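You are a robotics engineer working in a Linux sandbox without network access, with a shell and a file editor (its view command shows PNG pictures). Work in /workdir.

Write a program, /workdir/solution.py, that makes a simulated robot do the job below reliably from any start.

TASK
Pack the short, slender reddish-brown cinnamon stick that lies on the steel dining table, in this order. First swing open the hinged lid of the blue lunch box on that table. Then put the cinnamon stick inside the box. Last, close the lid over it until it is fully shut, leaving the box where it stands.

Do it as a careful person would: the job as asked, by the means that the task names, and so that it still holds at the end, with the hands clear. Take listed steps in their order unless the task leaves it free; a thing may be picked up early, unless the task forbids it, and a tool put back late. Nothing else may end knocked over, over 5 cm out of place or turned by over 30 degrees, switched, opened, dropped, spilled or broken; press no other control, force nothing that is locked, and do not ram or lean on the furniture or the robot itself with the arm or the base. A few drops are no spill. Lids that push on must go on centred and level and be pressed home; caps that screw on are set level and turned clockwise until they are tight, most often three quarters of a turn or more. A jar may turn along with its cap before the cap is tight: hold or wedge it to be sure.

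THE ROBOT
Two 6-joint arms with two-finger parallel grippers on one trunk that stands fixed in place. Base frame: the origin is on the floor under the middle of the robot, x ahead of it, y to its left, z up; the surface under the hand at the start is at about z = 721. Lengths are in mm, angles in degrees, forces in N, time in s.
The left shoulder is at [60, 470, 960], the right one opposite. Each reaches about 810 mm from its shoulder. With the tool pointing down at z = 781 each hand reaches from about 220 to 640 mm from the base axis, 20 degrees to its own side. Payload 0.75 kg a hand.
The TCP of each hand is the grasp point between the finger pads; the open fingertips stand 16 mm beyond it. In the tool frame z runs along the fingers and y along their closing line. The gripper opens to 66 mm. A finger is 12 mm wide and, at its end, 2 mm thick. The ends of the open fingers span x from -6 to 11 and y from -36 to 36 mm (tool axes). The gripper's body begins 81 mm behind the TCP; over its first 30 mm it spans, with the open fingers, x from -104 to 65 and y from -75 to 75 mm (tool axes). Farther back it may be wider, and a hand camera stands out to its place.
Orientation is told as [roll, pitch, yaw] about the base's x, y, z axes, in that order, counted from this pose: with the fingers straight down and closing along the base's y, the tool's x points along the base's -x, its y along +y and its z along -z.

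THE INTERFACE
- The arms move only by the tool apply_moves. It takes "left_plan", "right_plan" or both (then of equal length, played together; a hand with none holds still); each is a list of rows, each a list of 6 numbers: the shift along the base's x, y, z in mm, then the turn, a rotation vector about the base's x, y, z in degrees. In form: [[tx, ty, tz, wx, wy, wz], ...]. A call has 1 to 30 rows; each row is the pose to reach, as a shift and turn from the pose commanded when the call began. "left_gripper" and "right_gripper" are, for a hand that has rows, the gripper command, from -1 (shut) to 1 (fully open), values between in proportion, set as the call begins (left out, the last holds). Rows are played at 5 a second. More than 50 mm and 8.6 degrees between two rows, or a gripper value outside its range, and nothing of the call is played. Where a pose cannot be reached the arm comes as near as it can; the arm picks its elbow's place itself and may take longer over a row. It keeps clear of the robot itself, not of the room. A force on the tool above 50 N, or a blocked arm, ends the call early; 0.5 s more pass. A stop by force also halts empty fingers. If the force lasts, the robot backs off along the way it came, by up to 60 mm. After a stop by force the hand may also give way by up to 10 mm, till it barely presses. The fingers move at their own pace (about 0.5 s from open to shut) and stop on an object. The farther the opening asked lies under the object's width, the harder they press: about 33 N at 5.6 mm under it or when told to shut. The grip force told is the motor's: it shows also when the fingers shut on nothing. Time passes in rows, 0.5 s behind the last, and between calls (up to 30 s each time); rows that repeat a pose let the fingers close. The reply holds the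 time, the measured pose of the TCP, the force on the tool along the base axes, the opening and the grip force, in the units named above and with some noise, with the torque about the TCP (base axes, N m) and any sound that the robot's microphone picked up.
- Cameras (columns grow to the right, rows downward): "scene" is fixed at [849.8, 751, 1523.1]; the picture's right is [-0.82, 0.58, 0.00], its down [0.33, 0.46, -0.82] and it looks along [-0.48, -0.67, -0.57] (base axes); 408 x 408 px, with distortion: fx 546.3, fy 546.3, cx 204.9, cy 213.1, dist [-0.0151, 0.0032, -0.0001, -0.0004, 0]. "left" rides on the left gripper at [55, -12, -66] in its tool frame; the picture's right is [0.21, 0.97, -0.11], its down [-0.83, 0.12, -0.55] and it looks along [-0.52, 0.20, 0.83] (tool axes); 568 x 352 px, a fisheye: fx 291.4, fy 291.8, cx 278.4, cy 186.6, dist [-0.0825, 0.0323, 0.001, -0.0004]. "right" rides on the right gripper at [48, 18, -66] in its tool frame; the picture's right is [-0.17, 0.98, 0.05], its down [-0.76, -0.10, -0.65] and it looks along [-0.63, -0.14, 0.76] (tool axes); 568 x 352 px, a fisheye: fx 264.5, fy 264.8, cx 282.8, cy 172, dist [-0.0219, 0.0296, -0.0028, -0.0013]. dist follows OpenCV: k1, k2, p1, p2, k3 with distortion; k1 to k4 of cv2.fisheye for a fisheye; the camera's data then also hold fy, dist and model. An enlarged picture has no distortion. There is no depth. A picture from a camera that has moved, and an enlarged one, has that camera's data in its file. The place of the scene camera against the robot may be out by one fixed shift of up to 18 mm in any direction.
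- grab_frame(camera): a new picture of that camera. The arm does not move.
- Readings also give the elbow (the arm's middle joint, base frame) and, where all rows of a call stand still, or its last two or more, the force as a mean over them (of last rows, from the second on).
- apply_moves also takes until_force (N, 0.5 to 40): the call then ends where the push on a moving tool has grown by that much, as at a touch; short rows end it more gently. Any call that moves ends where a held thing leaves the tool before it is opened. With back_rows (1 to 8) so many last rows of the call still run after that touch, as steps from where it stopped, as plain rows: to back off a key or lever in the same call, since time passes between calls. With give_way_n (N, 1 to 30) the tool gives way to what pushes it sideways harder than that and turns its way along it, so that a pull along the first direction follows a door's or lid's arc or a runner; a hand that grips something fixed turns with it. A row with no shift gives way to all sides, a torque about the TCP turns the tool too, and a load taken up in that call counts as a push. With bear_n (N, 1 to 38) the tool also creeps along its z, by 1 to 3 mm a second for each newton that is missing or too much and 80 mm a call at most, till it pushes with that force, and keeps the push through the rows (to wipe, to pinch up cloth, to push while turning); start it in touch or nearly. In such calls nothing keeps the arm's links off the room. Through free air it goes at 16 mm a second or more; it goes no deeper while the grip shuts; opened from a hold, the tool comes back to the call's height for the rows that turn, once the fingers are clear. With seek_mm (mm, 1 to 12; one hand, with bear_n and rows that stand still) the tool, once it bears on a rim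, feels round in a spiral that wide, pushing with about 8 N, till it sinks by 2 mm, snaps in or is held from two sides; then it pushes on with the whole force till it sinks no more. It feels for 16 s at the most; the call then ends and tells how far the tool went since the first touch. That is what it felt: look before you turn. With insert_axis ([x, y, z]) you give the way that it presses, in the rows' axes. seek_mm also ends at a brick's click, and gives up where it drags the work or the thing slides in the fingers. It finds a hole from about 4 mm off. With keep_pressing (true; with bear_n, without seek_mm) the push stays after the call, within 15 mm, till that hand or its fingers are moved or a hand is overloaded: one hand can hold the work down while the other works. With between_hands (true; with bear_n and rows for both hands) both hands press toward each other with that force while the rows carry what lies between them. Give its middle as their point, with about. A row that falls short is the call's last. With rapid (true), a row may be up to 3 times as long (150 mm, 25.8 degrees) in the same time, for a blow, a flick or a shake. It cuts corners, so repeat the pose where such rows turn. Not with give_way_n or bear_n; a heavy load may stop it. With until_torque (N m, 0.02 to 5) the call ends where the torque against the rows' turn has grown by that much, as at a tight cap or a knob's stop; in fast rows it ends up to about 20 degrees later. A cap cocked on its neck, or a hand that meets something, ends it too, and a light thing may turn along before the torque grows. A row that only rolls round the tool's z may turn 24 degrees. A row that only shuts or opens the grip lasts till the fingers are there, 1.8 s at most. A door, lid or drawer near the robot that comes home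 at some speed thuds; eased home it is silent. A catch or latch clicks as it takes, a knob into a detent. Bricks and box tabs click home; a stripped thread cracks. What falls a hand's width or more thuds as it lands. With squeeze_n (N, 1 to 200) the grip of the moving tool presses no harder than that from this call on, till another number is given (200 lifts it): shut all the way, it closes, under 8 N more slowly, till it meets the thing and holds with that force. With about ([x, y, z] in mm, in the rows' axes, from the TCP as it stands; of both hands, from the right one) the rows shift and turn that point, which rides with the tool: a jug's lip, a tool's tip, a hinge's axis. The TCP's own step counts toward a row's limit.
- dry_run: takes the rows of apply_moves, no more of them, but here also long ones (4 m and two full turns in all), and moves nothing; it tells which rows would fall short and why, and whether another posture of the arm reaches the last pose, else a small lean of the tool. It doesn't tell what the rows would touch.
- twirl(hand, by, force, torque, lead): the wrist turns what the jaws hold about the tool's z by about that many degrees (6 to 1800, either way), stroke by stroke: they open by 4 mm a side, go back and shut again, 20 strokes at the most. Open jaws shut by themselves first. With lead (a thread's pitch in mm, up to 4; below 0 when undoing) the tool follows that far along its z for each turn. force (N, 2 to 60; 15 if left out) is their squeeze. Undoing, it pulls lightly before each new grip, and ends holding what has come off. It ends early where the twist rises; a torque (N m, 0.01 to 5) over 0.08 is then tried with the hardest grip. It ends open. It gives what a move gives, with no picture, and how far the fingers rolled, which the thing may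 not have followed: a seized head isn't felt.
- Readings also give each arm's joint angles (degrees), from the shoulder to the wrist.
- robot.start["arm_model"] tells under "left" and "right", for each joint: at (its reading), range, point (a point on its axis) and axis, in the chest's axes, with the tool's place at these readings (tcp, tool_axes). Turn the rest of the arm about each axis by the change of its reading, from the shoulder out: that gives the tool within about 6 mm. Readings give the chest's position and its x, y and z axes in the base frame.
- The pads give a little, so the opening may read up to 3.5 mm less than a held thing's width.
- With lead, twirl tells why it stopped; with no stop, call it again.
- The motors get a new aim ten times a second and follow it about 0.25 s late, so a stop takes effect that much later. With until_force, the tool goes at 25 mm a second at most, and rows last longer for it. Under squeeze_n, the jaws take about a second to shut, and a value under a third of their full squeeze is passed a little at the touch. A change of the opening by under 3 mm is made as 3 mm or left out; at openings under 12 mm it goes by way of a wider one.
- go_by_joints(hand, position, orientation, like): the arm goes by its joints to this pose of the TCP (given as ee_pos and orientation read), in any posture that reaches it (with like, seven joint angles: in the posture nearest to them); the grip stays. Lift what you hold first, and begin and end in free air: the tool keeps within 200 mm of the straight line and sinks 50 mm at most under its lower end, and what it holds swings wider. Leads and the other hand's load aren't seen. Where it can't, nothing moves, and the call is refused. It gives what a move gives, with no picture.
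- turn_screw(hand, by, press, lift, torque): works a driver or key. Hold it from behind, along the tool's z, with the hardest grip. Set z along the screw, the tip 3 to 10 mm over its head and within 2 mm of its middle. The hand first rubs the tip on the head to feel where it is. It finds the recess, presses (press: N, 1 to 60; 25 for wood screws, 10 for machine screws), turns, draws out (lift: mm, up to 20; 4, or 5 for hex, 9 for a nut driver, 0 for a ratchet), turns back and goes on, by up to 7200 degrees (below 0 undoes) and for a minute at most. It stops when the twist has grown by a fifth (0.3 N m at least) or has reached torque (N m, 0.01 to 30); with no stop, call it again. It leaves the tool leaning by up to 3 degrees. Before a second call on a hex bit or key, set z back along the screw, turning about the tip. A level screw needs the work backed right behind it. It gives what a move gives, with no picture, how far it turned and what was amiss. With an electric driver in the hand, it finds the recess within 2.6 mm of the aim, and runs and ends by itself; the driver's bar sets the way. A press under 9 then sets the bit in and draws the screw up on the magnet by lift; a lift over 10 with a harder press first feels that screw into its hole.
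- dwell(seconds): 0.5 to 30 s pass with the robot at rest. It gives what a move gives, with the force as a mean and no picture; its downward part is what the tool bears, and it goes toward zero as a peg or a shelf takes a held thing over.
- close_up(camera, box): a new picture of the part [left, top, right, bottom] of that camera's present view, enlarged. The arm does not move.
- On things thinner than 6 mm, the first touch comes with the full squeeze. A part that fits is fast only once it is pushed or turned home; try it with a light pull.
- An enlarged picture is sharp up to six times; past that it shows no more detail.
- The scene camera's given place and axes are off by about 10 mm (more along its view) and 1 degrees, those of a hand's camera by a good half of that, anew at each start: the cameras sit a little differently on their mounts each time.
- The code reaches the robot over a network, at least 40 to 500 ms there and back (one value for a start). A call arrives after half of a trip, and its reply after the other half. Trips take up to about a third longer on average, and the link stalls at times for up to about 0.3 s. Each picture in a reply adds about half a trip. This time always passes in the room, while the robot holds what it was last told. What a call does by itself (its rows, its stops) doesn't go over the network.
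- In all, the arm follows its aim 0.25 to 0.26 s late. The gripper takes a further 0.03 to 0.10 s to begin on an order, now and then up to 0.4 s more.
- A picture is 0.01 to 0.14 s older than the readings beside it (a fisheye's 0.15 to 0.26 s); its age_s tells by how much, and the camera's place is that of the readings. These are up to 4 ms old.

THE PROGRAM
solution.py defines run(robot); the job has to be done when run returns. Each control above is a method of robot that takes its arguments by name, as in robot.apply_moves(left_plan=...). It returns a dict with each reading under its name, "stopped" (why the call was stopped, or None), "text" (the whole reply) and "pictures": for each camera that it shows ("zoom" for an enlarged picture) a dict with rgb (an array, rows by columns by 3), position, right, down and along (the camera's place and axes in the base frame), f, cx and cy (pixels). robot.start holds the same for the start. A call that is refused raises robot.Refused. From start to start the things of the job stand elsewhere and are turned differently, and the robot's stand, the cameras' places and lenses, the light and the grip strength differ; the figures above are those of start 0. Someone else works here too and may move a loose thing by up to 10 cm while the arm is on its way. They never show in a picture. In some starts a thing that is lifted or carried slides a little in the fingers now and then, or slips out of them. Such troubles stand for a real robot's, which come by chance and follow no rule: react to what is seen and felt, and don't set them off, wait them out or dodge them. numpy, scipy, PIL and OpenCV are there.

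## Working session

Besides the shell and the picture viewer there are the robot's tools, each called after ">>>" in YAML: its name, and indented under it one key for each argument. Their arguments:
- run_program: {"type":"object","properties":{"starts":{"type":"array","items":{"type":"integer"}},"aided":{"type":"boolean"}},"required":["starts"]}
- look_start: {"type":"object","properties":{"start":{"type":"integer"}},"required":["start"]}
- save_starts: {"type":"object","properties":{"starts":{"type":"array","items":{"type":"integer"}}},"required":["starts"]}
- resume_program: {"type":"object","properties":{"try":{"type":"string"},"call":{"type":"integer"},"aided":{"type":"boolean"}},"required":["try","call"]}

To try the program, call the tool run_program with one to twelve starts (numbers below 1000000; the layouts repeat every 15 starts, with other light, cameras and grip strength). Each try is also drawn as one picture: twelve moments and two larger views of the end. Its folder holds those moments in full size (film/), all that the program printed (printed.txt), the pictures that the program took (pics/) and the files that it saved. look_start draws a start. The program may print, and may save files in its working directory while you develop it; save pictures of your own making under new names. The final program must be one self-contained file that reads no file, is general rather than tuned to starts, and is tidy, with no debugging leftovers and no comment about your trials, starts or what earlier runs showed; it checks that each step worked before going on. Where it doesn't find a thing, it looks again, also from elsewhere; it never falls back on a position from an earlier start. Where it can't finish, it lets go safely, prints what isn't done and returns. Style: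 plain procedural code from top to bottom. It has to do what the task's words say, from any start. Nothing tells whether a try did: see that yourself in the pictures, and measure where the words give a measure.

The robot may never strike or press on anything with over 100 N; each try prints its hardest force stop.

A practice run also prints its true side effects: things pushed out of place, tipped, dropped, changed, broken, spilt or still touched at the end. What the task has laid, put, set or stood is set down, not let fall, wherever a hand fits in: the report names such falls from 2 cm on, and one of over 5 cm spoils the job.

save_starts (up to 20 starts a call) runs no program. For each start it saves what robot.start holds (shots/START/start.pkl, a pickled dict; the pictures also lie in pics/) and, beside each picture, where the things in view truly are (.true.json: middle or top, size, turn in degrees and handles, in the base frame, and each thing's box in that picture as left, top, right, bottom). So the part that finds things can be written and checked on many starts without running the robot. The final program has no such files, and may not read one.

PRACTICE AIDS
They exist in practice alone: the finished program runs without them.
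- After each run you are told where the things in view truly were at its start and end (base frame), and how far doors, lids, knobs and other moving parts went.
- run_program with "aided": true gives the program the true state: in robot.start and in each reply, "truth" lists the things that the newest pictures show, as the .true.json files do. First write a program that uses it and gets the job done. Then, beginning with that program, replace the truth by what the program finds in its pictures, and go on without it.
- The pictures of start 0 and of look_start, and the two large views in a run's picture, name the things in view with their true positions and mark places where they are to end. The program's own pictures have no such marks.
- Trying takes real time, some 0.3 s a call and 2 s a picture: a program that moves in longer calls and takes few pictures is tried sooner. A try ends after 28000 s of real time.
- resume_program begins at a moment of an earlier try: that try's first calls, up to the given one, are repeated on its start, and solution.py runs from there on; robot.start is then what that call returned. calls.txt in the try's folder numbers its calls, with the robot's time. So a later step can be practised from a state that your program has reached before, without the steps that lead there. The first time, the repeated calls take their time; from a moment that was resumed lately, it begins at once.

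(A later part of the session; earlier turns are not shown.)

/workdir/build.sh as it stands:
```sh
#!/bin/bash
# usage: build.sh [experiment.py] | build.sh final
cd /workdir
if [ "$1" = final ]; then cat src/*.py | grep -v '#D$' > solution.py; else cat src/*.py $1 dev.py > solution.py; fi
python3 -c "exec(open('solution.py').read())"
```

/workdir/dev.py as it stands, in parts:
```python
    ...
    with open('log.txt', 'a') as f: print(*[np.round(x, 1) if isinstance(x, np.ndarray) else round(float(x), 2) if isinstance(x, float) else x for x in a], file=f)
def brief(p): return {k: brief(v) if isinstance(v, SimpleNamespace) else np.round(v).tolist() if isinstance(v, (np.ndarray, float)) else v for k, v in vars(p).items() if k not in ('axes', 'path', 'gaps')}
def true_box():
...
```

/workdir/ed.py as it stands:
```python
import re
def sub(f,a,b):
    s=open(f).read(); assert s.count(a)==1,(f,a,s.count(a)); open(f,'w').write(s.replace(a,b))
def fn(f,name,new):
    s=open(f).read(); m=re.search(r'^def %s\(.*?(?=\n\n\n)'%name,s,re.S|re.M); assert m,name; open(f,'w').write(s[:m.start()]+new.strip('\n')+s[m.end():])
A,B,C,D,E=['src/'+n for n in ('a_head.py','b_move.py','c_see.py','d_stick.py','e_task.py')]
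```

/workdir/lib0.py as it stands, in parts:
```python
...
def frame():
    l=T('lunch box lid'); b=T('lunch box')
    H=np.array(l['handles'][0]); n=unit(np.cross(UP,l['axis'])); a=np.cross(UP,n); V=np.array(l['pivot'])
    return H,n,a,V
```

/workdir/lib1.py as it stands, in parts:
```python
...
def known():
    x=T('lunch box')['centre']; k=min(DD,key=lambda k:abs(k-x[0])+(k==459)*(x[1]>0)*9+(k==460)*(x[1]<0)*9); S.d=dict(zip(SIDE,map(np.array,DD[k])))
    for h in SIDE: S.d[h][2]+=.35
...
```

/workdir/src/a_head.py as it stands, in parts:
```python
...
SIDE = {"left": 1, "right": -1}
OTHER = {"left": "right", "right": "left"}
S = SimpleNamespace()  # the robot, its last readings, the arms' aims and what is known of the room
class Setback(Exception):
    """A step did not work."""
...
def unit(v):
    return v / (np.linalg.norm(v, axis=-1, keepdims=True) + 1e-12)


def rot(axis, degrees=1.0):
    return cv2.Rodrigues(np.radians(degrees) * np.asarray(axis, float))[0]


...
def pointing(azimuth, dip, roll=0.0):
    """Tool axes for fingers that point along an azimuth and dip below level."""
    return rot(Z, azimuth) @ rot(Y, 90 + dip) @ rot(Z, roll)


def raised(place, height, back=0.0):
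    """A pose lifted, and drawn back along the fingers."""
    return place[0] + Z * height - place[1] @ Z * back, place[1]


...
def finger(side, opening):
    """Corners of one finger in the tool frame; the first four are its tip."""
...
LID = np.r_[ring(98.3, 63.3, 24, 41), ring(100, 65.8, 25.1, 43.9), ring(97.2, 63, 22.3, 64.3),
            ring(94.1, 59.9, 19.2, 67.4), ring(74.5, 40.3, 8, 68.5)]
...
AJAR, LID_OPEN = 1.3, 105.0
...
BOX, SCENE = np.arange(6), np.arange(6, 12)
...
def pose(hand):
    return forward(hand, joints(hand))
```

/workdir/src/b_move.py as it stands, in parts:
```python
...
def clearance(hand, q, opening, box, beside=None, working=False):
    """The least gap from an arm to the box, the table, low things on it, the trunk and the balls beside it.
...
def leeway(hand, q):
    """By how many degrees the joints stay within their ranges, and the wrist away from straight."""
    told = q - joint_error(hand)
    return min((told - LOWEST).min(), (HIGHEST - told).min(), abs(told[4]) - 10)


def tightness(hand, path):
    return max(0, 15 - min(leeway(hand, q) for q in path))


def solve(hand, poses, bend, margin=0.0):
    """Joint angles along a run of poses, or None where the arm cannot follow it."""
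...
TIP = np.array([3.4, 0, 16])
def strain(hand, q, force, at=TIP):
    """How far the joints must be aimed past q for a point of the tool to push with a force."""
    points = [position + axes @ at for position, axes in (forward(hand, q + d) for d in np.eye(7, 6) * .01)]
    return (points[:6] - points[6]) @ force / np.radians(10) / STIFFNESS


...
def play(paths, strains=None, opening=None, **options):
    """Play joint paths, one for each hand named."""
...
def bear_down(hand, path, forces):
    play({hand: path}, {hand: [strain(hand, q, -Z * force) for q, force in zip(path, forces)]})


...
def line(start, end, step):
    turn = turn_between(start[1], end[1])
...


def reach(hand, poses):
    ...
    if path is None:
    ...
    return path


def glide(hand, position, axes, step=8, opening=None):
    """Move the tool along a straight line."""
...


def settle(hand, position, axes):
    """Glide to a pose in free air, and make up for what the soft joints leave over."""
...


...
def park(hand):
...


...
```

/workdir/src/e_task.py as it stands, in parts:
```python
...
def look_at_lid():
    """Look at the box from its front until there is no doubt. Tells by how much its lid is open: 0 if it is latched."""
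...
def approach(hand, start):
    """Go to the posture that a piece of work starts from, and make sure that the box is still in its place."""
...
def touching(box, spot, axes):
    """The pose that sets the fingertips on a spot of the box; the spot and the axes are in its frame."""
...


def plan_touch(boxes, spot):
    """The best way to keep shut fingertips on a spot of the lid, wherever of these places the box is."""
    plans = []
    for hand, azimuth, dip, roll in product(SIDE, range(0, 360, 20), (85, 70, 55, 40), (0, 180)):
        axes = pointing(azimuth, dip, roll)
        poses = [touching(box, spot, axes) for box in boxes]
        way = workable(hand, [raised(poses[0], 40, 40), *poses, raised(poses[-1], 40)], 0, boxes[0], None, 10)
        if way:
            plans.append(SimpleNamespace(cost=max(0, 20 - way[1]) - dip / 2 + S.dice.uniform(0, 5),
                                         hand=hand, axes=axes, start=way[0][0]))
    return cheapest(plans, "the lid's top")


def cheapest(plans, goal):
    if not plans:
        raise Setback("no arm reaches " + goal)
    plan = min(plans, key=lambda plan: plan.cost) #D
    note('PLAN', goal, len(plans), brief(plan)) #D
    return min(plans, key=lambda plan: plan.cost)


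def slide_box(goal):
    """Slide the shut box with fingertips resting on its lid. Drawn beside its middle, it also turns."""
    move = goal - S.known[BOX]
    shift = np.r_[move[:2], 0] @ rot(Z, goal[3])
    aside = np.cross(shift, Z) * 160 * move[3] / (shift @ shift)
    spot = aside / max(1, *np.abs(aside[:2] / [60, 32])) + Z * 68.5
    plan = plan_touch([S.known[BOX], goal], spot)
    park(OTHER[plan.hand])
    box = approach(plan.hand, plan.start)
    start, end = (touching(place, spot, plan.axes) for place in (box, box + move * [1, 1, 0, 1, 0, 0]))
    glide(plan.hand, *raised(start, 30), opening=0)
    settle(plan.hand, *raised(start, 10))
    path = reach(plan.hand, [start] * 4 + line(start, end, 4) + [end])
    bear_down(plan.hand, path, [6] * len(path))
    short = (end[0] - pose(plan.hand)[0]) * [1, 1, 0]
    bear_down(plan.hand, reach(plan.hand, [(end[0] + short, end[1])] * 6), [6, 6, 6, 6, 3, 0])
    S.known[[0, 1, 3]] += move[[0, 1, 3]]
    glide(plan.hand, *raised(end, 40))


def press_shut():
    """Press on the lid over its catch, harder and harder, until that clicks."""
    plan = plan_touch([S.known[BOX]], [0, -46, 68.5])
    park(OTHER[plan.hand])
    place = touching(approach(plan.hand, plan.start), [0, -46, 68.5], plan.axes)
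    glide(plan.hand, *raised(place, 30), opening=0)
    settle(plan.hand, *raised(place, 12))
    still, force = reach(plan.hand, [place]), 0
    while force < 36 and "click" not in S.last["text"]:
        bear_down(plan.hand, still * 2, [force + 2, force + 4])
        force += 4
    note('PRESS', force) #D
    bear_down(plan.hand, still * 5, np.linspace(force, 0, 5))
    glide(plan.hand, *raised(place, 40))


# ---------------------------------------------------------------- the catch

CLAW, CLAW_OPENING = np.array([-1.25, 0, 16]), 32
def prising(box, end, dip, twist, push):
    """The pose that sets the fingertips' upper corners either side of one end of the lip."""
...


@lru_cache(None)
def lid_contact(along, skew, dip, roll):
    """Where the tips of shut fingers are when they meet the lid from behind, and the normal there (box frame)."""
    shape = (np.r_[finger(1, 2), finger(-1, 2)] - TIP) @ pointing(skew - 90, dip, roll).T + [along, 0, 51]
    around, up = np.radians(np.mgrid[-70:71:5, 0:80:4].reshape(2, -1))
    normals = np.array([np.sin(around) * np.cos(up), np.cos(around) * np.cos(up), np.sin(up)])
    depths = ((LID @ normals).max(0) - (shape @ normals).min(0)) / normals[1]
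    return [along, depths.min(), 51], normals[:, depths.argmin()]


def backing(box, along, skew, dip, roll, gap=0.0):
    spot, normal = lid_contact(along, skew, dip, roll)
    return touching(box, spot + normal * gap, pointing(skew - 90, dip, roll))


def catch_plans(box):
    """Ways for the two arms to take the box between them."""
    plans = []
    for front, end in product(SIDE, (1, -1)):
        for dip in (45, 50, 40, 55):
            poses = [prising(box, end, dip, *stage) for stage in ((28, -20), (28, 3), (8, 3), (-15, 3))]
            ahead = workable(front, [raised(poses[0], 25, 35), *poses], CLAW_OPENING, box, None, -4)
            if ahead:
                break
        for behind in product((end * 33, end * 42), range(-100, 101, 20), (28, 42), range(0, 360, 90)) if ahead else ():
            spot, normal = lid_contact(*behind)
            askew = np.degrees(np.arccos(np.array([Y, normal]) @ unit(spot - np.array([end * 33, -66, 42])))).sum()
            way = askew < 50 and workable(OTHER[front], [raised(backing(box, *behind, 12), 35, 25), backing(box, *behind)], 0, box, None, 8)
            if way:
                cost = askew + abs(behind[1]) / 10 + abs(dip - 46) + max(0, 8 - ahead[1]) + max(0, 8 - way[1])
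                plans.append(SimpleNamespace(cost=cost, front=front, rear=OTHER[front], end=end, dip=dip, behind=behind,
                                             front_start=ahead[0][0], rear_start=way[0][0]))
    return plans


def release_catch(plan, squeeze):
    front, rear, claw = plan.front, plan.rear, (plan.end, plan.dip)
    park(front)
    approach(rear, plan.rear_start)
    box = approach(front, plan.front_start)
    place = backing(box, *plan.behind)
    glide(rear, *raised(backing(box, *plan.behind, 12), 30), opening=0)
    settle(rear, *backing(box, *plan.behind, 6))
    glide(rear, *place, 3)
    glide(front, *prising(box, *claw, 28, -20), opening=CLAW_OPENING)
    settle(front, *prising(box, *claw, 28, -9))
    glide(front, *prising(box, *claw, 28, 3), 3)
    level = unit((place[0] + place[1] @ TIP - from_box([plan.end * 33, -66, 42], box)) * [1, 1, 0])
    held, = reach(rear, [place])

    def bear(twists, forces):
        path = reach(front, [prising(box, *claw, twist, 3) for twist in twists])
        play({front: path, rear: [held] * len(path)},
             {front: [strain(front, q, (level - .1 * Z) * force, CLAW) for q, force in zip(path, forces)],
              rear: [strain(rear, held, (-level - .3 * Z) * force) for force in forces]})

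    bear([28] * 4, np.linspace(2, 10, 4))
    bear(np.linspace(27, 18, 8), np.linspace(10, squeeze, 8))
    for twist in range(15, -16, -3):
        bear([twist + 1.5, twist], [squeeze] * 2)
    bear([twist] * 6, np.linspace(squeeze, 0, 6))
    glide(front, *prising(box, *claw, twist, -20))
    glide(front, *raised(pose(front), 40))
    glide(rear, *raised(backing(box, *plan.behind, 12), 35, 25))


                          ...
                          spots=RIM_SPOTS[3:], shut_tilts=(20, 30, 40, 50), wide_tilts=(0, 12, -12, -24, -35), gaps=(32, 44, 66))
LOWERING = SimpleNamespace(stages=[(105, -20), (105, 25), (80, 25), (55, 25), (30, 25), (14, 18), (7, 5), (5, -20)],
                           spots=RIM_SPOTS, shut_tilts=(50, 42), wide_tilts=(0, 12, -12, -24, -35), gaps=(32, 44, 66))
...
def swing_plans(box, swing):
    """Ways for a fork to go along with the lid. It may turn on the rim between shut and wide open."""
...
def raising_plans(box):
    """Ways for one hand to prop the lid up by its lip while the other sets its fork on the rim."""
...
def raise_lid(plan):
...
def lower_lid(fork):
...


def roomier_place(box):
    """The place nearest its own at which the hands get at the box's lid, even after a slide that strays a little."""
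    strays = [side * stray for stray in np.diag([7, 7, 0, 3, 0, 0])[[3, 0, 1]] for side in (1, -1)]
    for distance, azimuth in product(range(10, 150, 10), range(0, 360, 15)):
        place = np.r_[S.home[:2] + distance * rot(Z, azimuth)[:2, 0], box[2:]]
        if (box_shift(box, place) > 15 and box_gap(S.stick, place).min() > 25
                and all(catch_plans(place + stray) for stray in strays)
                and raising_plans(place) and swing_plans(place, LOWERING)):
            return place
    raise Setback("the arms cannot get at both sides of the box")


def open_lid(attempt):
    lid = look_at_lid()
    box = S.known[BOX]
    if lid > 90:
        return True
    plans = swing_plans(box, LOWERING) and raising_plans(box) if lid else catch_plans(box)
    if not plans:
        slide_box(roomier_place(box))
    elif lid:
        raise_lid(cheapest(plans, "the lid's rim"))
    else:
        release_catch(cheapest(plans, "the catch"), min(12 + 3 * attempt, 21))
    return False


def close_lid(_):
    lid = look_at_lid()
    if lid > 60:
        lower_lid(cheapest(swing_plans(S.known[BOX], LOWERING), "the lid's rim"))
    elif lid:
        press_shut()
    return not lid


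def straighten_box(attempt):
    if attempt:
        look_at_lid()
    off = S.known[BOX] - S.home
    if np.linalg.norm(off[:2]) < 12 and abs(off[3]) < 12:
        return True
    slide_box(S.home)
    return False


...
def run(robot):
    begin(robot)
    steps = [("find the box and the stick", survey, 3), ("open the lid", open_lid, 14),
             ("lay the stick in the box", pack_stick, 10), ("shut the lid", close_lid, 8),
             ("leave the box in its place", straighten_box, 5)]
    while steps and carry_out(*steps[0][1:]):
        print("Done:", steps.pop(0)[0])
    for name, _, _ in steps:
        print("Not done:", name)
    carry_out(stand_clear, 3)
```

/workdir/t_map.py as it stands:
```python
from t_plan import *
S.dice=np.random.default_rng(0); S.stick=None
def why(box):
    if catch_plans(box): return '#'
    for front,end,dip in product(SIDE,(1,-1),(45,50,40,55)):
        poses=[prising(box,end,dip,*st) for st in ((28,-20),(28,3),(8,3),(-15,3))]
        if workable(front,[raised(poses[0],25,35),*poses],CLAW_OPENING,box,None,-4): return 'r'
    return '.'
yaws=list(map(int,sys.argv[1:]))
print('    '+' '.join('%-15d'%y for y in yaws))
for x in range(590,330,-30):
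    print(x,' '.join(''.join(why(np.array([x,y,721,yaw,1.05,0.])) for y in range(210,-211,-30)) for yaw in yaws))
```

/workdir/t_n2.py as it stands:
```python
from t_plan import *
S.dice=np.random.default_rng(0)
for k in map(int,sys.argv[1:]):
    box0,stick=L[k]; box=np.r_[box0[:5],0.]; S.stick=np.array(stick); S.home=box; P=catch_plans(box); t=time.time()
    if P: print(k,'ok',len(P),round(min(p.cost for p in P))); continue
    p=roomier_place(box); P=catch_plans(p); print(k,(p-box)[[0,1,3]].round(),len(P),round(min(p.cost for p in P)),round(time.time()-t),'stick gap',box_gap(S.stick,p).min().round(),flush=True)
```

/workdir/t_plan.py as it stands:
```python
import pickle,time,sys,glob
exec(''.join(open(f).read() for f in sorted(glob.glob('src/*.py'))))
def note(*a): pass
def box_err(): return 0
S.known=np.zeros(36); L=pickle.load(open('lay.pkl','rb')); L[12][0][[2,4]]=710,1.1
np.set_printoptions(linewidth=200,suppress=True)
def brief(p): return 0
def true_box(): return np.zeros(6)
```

```bash
cd /workdir && python3 t_map.py -120 -90 -60 -30 > /tmp/map0.txt; python3 - <<'E'
from ed import *
sub(E,"@lru_cache(None)\ndef lid_contact","def lid_contact")
fn(E,'lid_contact','''
@lru_cache(None)
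def backstops(end):
    """Ways for shut fingers to meet the lid from behind, opposite the claw. Tips and axes are in the box's frame."""
    fingers = np.array([finger(1, 2), finger(-1, 2)])
    edges, stops = np.linspace(fingers[:, :8], fingers[:, 4:12], 30).reshape(-1, 3), []
    for skew, dip, roll in product(range(-120, 121, 20), (28, 42, 56, 70), range(0, 360, 90)):
        axes = pointing(skew - 90, dip, roll)
        x, y, z = ((edges - TIP) @ axes.T + Z * 51).T
        depths, higher = (np.interp(z + lift, LID[6::28, 2], LID[6::28, 1], right=-99) - y for lift in (0, 3))
        k, slope = depths.argmax(), np.degrees(np.arctan((depths.max() - higher.max()) / 3))
        if slope < 35:
            stops.append(SimpleNamespace(tip=np.array([end * 33 - x[k], depths[k], 51]), axes=axes, contact=edges[k],
                                         cost=slope + abs(skew) / 10 + abs(x[k]) / 5 + abs(dip - 40) / 5))
            stops[-1].how = skew, dip, roll, round(slope) #D
    return stops
''')
fn(E,'backing','''
def backing(box, stop, gap=0):
    return touching(box, stop.tip + Y * gap, stop.axes)
''')
fn(E,'catch_plans','''
def catch_plans(box):
    """Ways for the two arms to take the box between them."""
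    for front, end in product(SIDE, (1, -1)):
        for dip in (45, 50, 40, 55):
            poses = [prising(box, end, dip, *stage) for stage in ((28, -20), (28, 3), (8, 3), (-15, 3))]
            ahead = workable(front, [raised(poses[0], 25, 35), *poses], CLAW_OPENING, box, -4)
            if ahead:
                break
        for stop in backstops(end) if ahead else ():
            rear = OTHER[front]
            behind = workable(rear, [raised(backing(box, stop, 12), 35, 25), backing(box, stop)], 0, box, 0)
            if behind:
                yield SimpleNamespace(front=front, end=end, dip=dip, stop=stop, starts={front: ahead[0], rear: behind[0]},
                                      cost=stop.cost + abs(dip - 46) + (tightness(front, ahead) + tightness(rear, behind)) / 2)
''')
fn(E,'release_catch','''
def release_catch(plan, squeeze):
    front, rear, claw, stop = plan.front, OTHER[plan.front], (plan.end, plan.dip), plan.stop
    park(front)
    approach(rear, plan.starts[rear])
    box = approach(front, plan.starts[front])
    glide(rear, *raised(backing(box, stop, 12), 30), opening=0)
    settle(rear, *backing(box, stop, 7))
    glide(rear, *backing(box, stop), 3)
    glide(front, *prising(box, *claw, 28, -20), opening=CLAW_OPENING)
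    settle(front, *prising(box, *claw, 28, -9))
    glide(front, *prising(box, *claw, 28, 3), 3)
    inward, (held,) = rot(Z, box[3]) @ Y, reach(rear, [backing(box, stop)])

    def bear(twists, forces):
        path = reach(front, [prising(box, *claw, twist, 3) for twist in twists])
        play({front: path, rear: [held] * len(path)},
             {front: [strain(front, q, (inward - .1 * Z) * force, CLAW) for q, force in zip(path, forces)],
              rear: [strain(rear, held, (-inward - .3 * Z) * force, stop.contact) for force in forces]})

    bear([28] * 4, np.linspace(2, 10, 4))
    bear(np.linspace(27, 18, 8), np.linspace(10, squeeze, 8))
    for twist in range(15, -16, -3):
        bear([twist + 1.5, twist], [squeeze] * 2)
    bear([twist] * 6, np.linspace(squeeze, 0, 6))
    glide(front, *prising(box, *claw, twist, -20))
    glide(front, *raised(pose(front), 40))
    glide(rear, *raised(backing(box, stop, 12), 35, 25))
''')
fn(B,'workable','''
def workable(hand, poses, opening, box, room):
    """Joint angles for a run of working poses that leave so much room, with the better bend of the wrist; or None."""
    paths = [path for path in (solve(hand, poses, bend) for bend in (1, -1)) if path]
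    if paths and all(clearance(hand, q, opening, box, working=True) > room for q in paths[0]):
        return max(paths, key=lambda path: min(leeway(hand, q) for q in path))
    return None
''')
fn(E,'plan_touch','''
def touch_plans(boxes, spot):
    """Ways to keep shut fingertips on a spot of the lid, wherever of these places the box is."""
    for hand, azimuth, dip, roll in product(SIDE, range(0, 360, 20), (85, 70, 55, 40), (0, 180)):
        axes = pointing(azimuth, dip, roll)
        poses = [touching(box, spot, axes) for box in boxes]
        path = workable(hand, [raised(poses[0], 40, 40), *poses, raised(poses[-1], 40)], 0, boxes[0], 10)
        if path:
            yield SimpleNamespace(hand=hand, axes=axes, start=path[0],
                                  cost=1.5 * tightness(hand, path) - dip / 2 + S.dice.uniform(0, 5))
''')
fn(E,'cheapest','''
def cheapest(plans, goal):
    plan = min(plans, key=lambda plan: plan.cost, default=None)
    if not plan:
        raise Setback("no arm reaches " + goal)
    note('PLAN', goal, brief(plan)) #D
    return plan
''')
fn(E,'slide_box','''
def slide_box(goal, force):
    """Slide the shut box with fingertips that bear on its lid."""
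    move, spot = np.r_[goal[:2] - S.known[:2], 0, 0, 0, 0], [0, 0, 68.5]
    plan = cheapest(touch_plans([S.known[BOX], S.known[BOX] + move], spot), "the lid's top")
    park(OTHER[plan.hand])
    box = approach(plan.hand, plan.start)
    start, end = (touching(place, spot, plan.axes) for place in (box, box + move))
    glide(plan.hand, *raised(start, 30), opening=0)
    settle(plan.hand, *raised(start, 10))
    path = reach(plan.hand, [start] * 5 + line(start, end, 4) + [end])
    bear_down(plan.hand, path, np.minimum(np.arange(len(path)) * force / 4, force))
    short = (end[0] - pose(plan.hand)[0]) * [1, 1, 0]
    bear_down(plan.hand, reach(plan.hand, [(end[0] + short, end[1])] * 7), force * np.linspace(2, 0, 7).clip(0, 1))
    S.known[BOX] += move
    glide(plan.hand, *raised(end, 40))
''')
sub(E,'''plan = plan_touch([S.known[BOX]], [0, -46, 68.5])
    park(OTHER[plan.hand])
    place = touching(approach(plan.hand, plan.start), [0, -46, 68.5], plan.axes)''','''spot = [0, -46, 68.5]
    plan = cheapest(touch_plans([S.known[BOX]], spot), "the lid's top")
    park(OTHER[plan.hand])
    place = touching(approach(plan.hand, plan.start), spot, plan.axes)''')
sub(E,"all(catch_plans(place + stray) for","all(any(catch_plans(place + stray)) for")
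sub(E,"(30, 25), (14, 18), (7, 5)","(30, 20), (14, 12), (7, 5)")
E
sed -i 's/if catch_plans(box)/if any(catch_plans(box))/; s/box,None,-4/box,-4/' t_map.py; sed -i 's/P=catch_plans(\([a-z]*\))/P=list(catch_plans(\1))/g' t_n2.py; python3 t_map.py -120 -90 -60 -30 > /tmp/map1.txt; paste /tmp/map0.txt /tmp/map1.txt
```

```text
    -120            -90             -60             -30            	    -120            -90             -60             -30            
590 rrrrrr.###...rr rrrrrrr.rrrrrrr rr...###.rrrrrr ....########rrr	590 rrrrrr.r##...rr rrrrrrr.rrrrrrr rr...##r.rrrrrr ....########rrr
560 rrrrr#.r##r.rrr rrrrrrrrrrrrrrr rrr.r##r.#rrrrr ...##########rr	560 rrrrrr.r##r.rrr rrrrrrrrrrrrrrr rrr.r##r.rrrrrr ...##########rr
530 rrr####.r#rrrrr rrrrrrrrrrrrrrr rrrrr#r.####rrr ..#####.######r	530 rrrrr##.r##rrrr rrrrrrrrrrrrrrr rrrr##r.##rrrrr ..#####.######r
500 rr######r###rrr rrrrrrrrrrrrrrr rrr###r######rr .####..########	500 rrrr########rrr rrrrrrrrrrrrrrr rrr########rrrr .####..#######r
470 r############rr rrrrrrr#rrrrrrr rr############r ###############	470 rrr##########rr rrrrrrr#rrrrrrr rr##########rrr ###############
440 #############rr rrrrr#####rrrrr rr############# ###############	440 rr###########rr rrrrr#####rrrrr rr###########rr ###############
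410 #############rr rrrr#######rrrr rr############# ####.##########	410 r############rr rrrr#######rrrr rr############r ####.##########
380 ..........###rr rrr#########rrr rr###.......... ####.##########	380 ..........###rr rrrr#######rrrr rr###.......... ####.##########
350 ............... ............... ............... ##r....########	350 ............... ............... ............... ##r....########
```

```bash
cd /workdir && sed -i 's/backing(box, stop)\], 0, box, 0)/backing(box, stop)], 0, box, -3)/' src/e_task.py; (python3 t_map.py -120 -90 -60 -30 > /tmp/map1.txt &); sed -i 's/round(min(p.cost for p in P))/round(min(p.cost for p in P)),min(P,key=lambda p:p.cost).stop.how/g' t_n2.py; python3 t_n2.py 0 1 2 3 4 5 6 7 8 9 10 11 12 13 14; cat /tmp/map1.txt
```

```text
0 ok 213 12 (0, 42, 0, 8)
1 ok 117 17 (0, 42, 0, 8)
2 ok 111 20 (20, 42, 0, 8)
3 ok 22 24 (60, 42, 90, 8)
4 [-68.  18.   0.] 3 44 (-120, 28, 180, 8) 10 stick gap 95.0
5 ok 22 32 (60, 42, 0, 8)
6 [40.  0.  0.] 1 46 (-120, 28, 180, 8) 8 stick gap 94.0
7 [-55. -95.   0.] 47 23 (60, 42, 0, 8) 11 stick gap 36.0
8 ok 50 31 (-60, 42, 90, 8)
9 [-49.  49.   0.] 134 16 (0, 42, 0, 8) 5 stick gap 26.0
10 [-15.  26.   0.] 5 28 (60, 42, 90, 8) 6 stick gap 98.0
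11 ok 170 12 (0, 42, 0, 8)
12 [-5. 19.  0.] 2 42 (80, 42, 270, 16) 5 stick gap 105.0
13 [-25.  43.   0.] 3 36 (80, 42, 270, 16) 10 stick gap 105.0
14 [-28.  28.   0.] 80 19 (20, 42, 0, 8) 5 stick gap 43.0
    -120            -90             -60             -30            
590 rrrrrr.r##...rr rrrrrrr.rrrrrrr rr...##r.rrrrrr ....########rrr
560 rrrrrr.r##r.rrr rrrrrrrrrrrrrrr rrr.r##r.rrrrrr ...##########rr
530 rrrrr##.r##rrrr rrrrrrrrrrrrrrr rrrr##r.##rrrrr ..#####.######r
500 rrrr########rrr rrrrrrrrrrrrrrr rrr########rrrr .####..#######r
470 rrr##########rr rrrrrr###rrrrrr rr##########rrr ###############
440 rr###########rr rrrrr#####rrrrr rr###########rr ###############
410 r############rr rrrr#######rrrr rr############r ####.##########
380 ..........###rr rrrr#######rrrr rr###.......... ####.##########
350 ............... ............... ............... ##r....########
```

```bash
cd /workdir && python3 - <<'E'
from ed import *
sub(E,"@lru_cache(None)\ndef backstops","def backstops")
fn(E,'backstops','''
@lru_cache(None)
def backstops(end):
    """Ways for shut fingers to meet the lid from behind, opposite the claw. Tips and axes are in the box's frame."""
    fingers = np.array([finger(1, 2), finger(-1, 2)])
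    edges, stops = np.linspace(fingers[:, :8], fingers[:, 4:12], 30).reshape(-1, 3), []
    skews = np.unique(np.outer((1, -1), (0, 25, 45, 60, 70, 80, 90)))
    for skew, dip, roll, aside in product(skews, (28, 42, 56), range(0, 360, 90), (0, 12)):
        axes = pointing(skew - 90, dip, roll)
        x, y, z = ((edges - TIP) @ axes.T + Z * 51).T
        depths, higher = (np.interp(z + lift, LID[6::28, 2], LID[6::28, 1], right=-99) - y for lift in (0, 3))
        k, slope = depths.argmax(), np.degrees(np.arctan((depths.max() - higher.max()) / 3))
        if slope < 35 and abs(x[k]) < 25:
            stops.append(SimpleNamespace(tip=np.array([end * (33 + aside) - x[k] / 2, depths[k], 51]), axes=axes,
                                         contact=edges[k], thrust=unit(np.array([end * aside, 130, 0])),
                                         cost=slope + abs(skew) / 10 + abs(dip - 40) / 5 + aside / 2))
            stops[-1].how = int(skew), dip, roll, aside, round(slope) #D
    return stops
''')
sub(E,"inward, (held,) = rot(Z, box[3]) @ Y,","inward, (held,) = rot(Z, box[3]) @ stop.thrust,")
sub(E,"backing(box, stop)], 0, box, -3)","backing(box, stop)], 0, box, 0)")
E
(python3 t_map.py -120 -90 -60 -30 > /tmp/map1.txt &);  python3 t_n2.py 3 4 5 6 7 8 10 12 13 ; cat /tmp/map1.txt
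```

```text
3 ok 61 23 (60, 42, 90, 0, 8)
4 [-68.  18.   0.] 9 47 (-80, 42, 270, 12, 18) 11 stick gap 95.0
5 ok 42 30 (70, 42, 90, 0, 8)
6 [ 35. -20.   0.] 17 40 (-80, 42, 90, 0, 16) 8 stick gap 80.0
7 [-55. -95.   0.] 71 22 (60, 42, 0, 0, 8) 13 stick gap 36.0
8 ok 78 31 (-60, 42, 0, 0, 8)
10 ok 4 34 (70, 42, 90, 12, 8)
12 ok 9 29 (70, 42, 90, 0, 8)
13 [-15.  26.   0.] 3 39 (80, 42, 270, 12, 16) 10 stick gap 108.0
    -120            -90             -60             -30            
590 rrrrrr.###...rr rrrrrrr.rrrrrrr rr...###.rrrrrr ....########rrr
560 rrrrr#.r###.rrr rrrrrrrrrrrrrrr rrr.###r.#rrrrr ...###########r
530 rrrr###.###rrrr rrrrrrrrrrrrrrr rrrr###.###rrrr ..#####.######r
500 rrr#########rrr rrrrrrrrrrrrrrr rrr#########rrr .####..########
470 rr###########rr rrrrrr###rrrrrr rr###########rr ###############
440 r############rr rrrrr#####rrrrr rr############r ###############
410 #############rr rrrr#######rrrr rr############# ####.##########
380 ..........###rr rrr#########rrr rr###.......... ####.##########
350 ............... ............... ............... ##r....########
```

```bash
cd /workdir && python3 - <<'E'
from ed import *
fn(E,'open_lid','''
def effort(attempt):
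    return min(12 + 3 * attempt, 21)


def open_lid(attempt):
    lid = look_at_lid()
    box = S.known[BOX]
    if lid > 90:
        return True
    plans = swing_plans(box, LOWERING) and raising_plans(box) if lid else list(catch_plans(box))
    if not plans:
        slide_box(roomier_place(box), effort(attempt))
    elif lid:
        raise_lid(cheapest(plans, "the lid's rim"))
    else:
        release_catch(cheapest(plans, "the catch"), effort(attempt))
    return False
''')
fn(E,'close_lid','''
def close_lid(_):
    if look_at_lid() > 60:
        lower_lid(cheapest(swing_plans(S.known[BOX], LOWERING), "the lid's rim"))
        return False
    clicked = press_shut()
    return look_at_lid() <= 2 * AJAR * clicked
''')
fn(E,'straighten_box','''
def return_box(attempt):
    if attempt:
        look_at_lid()
    if np.linalg.norm(S.known[:2] - S.home[:2]) < 12:
        return True
    slide_box(S.home, effort(attempt))
    return False
''')
sub(E,"straighten_box, 5)","return_box, 6)")
sub(E,'''    note('PRESS', force) #D
    bear_down(plan.hand, still * 5, np.linspace(force, 0, 5))
    glide(plan.hand, *raised(place, 40))
''','''    note('PRESS', force) #D
    clicked = "click" in S.last["text"]
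    bear_down(plan.hand, still * 5, np.linspace(force, 0, 5))
    glide(plan.hand, *raised(place, 40))
    return clicked
''')
sub(E,'until that clicks."""','until that clicks. Tells whether it did."""')
E
sed -i "s/if k not in ('axes', 'path', 'gaps')/if k not in ('axes', 'path', 'gaps', 'starts', 'contact', 'thrust', 'tip')/" dev.py; ./build.sh; cat t_pop.py; grep -h -B3 -A1 "^PRESS 4$" runs/045_start4/log.txt | cut -c1-220; grep -h "slide_box.*click" runs/04[56]*/log.txt | cut -c1-200
```

```text
from t_plan import *
import re
for run in sorted(sum((glob.glob(f'runs/{a}_*') for a in sys.argv[1:]),[])):
    cur=None
    for l in open(run+'/log.txt'):
        if l.startswith('PLAN the catch'): cur=eval(l[l.index('{'):]); tr=[]
        m=re.search(r"T \[([^]]*)\]",l)
        if cur and m and 'release_catch' in l: tr.append(np.array(m.group(1).split(),float))
        if cur and l.startswith(('LID','SETBACK')):
            if tr:
                tr=np.array(tr); spot,normal=lid_contact(*cur['behind']); a=np.degrees(np.arccos(np.array([Y,normal])@unit(spot-np.array([cur['end']*33,-66,42]))))
                d=tr[-1]-tr[0]; loc=np.r_[d[:2],0]@rot(Z,tr[0,2])
                print(run[5:],'cost',cur['cost'],cur['front'][0],cur['end'],cur['dip'],cur['behind'],a.round(),'moved',loc[:2].round(),(d[2]+180)%360-180,'OK' if tr[-1,3]>1 else 'FAIL',l.strip()[:60] if 'SET' in l else '')
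            cur=None
#277 press_shut/glide l [509   7 832] e [-0.4  1.4 -0.2] q [ 48  47  68 -14  34  23] d5 0.07 F [-13  13   4] 0.0 26.0  T [ 550.   -16.  -115.     2.5] 0 
#278 settle/glide l [509   5 814] e [-0.8 -0.4  0.2] q [ 48  49  68 -15  32  25] d5 0.52 F [-10  13   4] 0.0 26.1  T [ 550.   -16.  -115.     2.5] 0 
#279 press_shut/bear_down l [510   3 808] e [ 0.  -2.5  6.2] q [ 48  49  67 -15  32  25] d5 0.15 F [-4  3 13] 0.0 26.1  T [ 552.  -18. -115.   -0.] 0  heard: click
PRESS 4
#280 press_shut/bear_down l [510   2 808] e [ 0.7 -3.4  6.1] q [ 48  50  67 -15  32  25] d5 -0.13 F [-10  11   6] 0.0 25.6  T [ 553.  -19. -115.   -0.] 0 
#180 slide_box/bear_down l [421 210 813] e [-0.1 -4.2  4. ] q [  34   31   95    3   56 -121] d5 -0.55 F [ 12 -12   3] 0.0 25.9  T [467. 207. -63.  -0.] 0  heard: click
```

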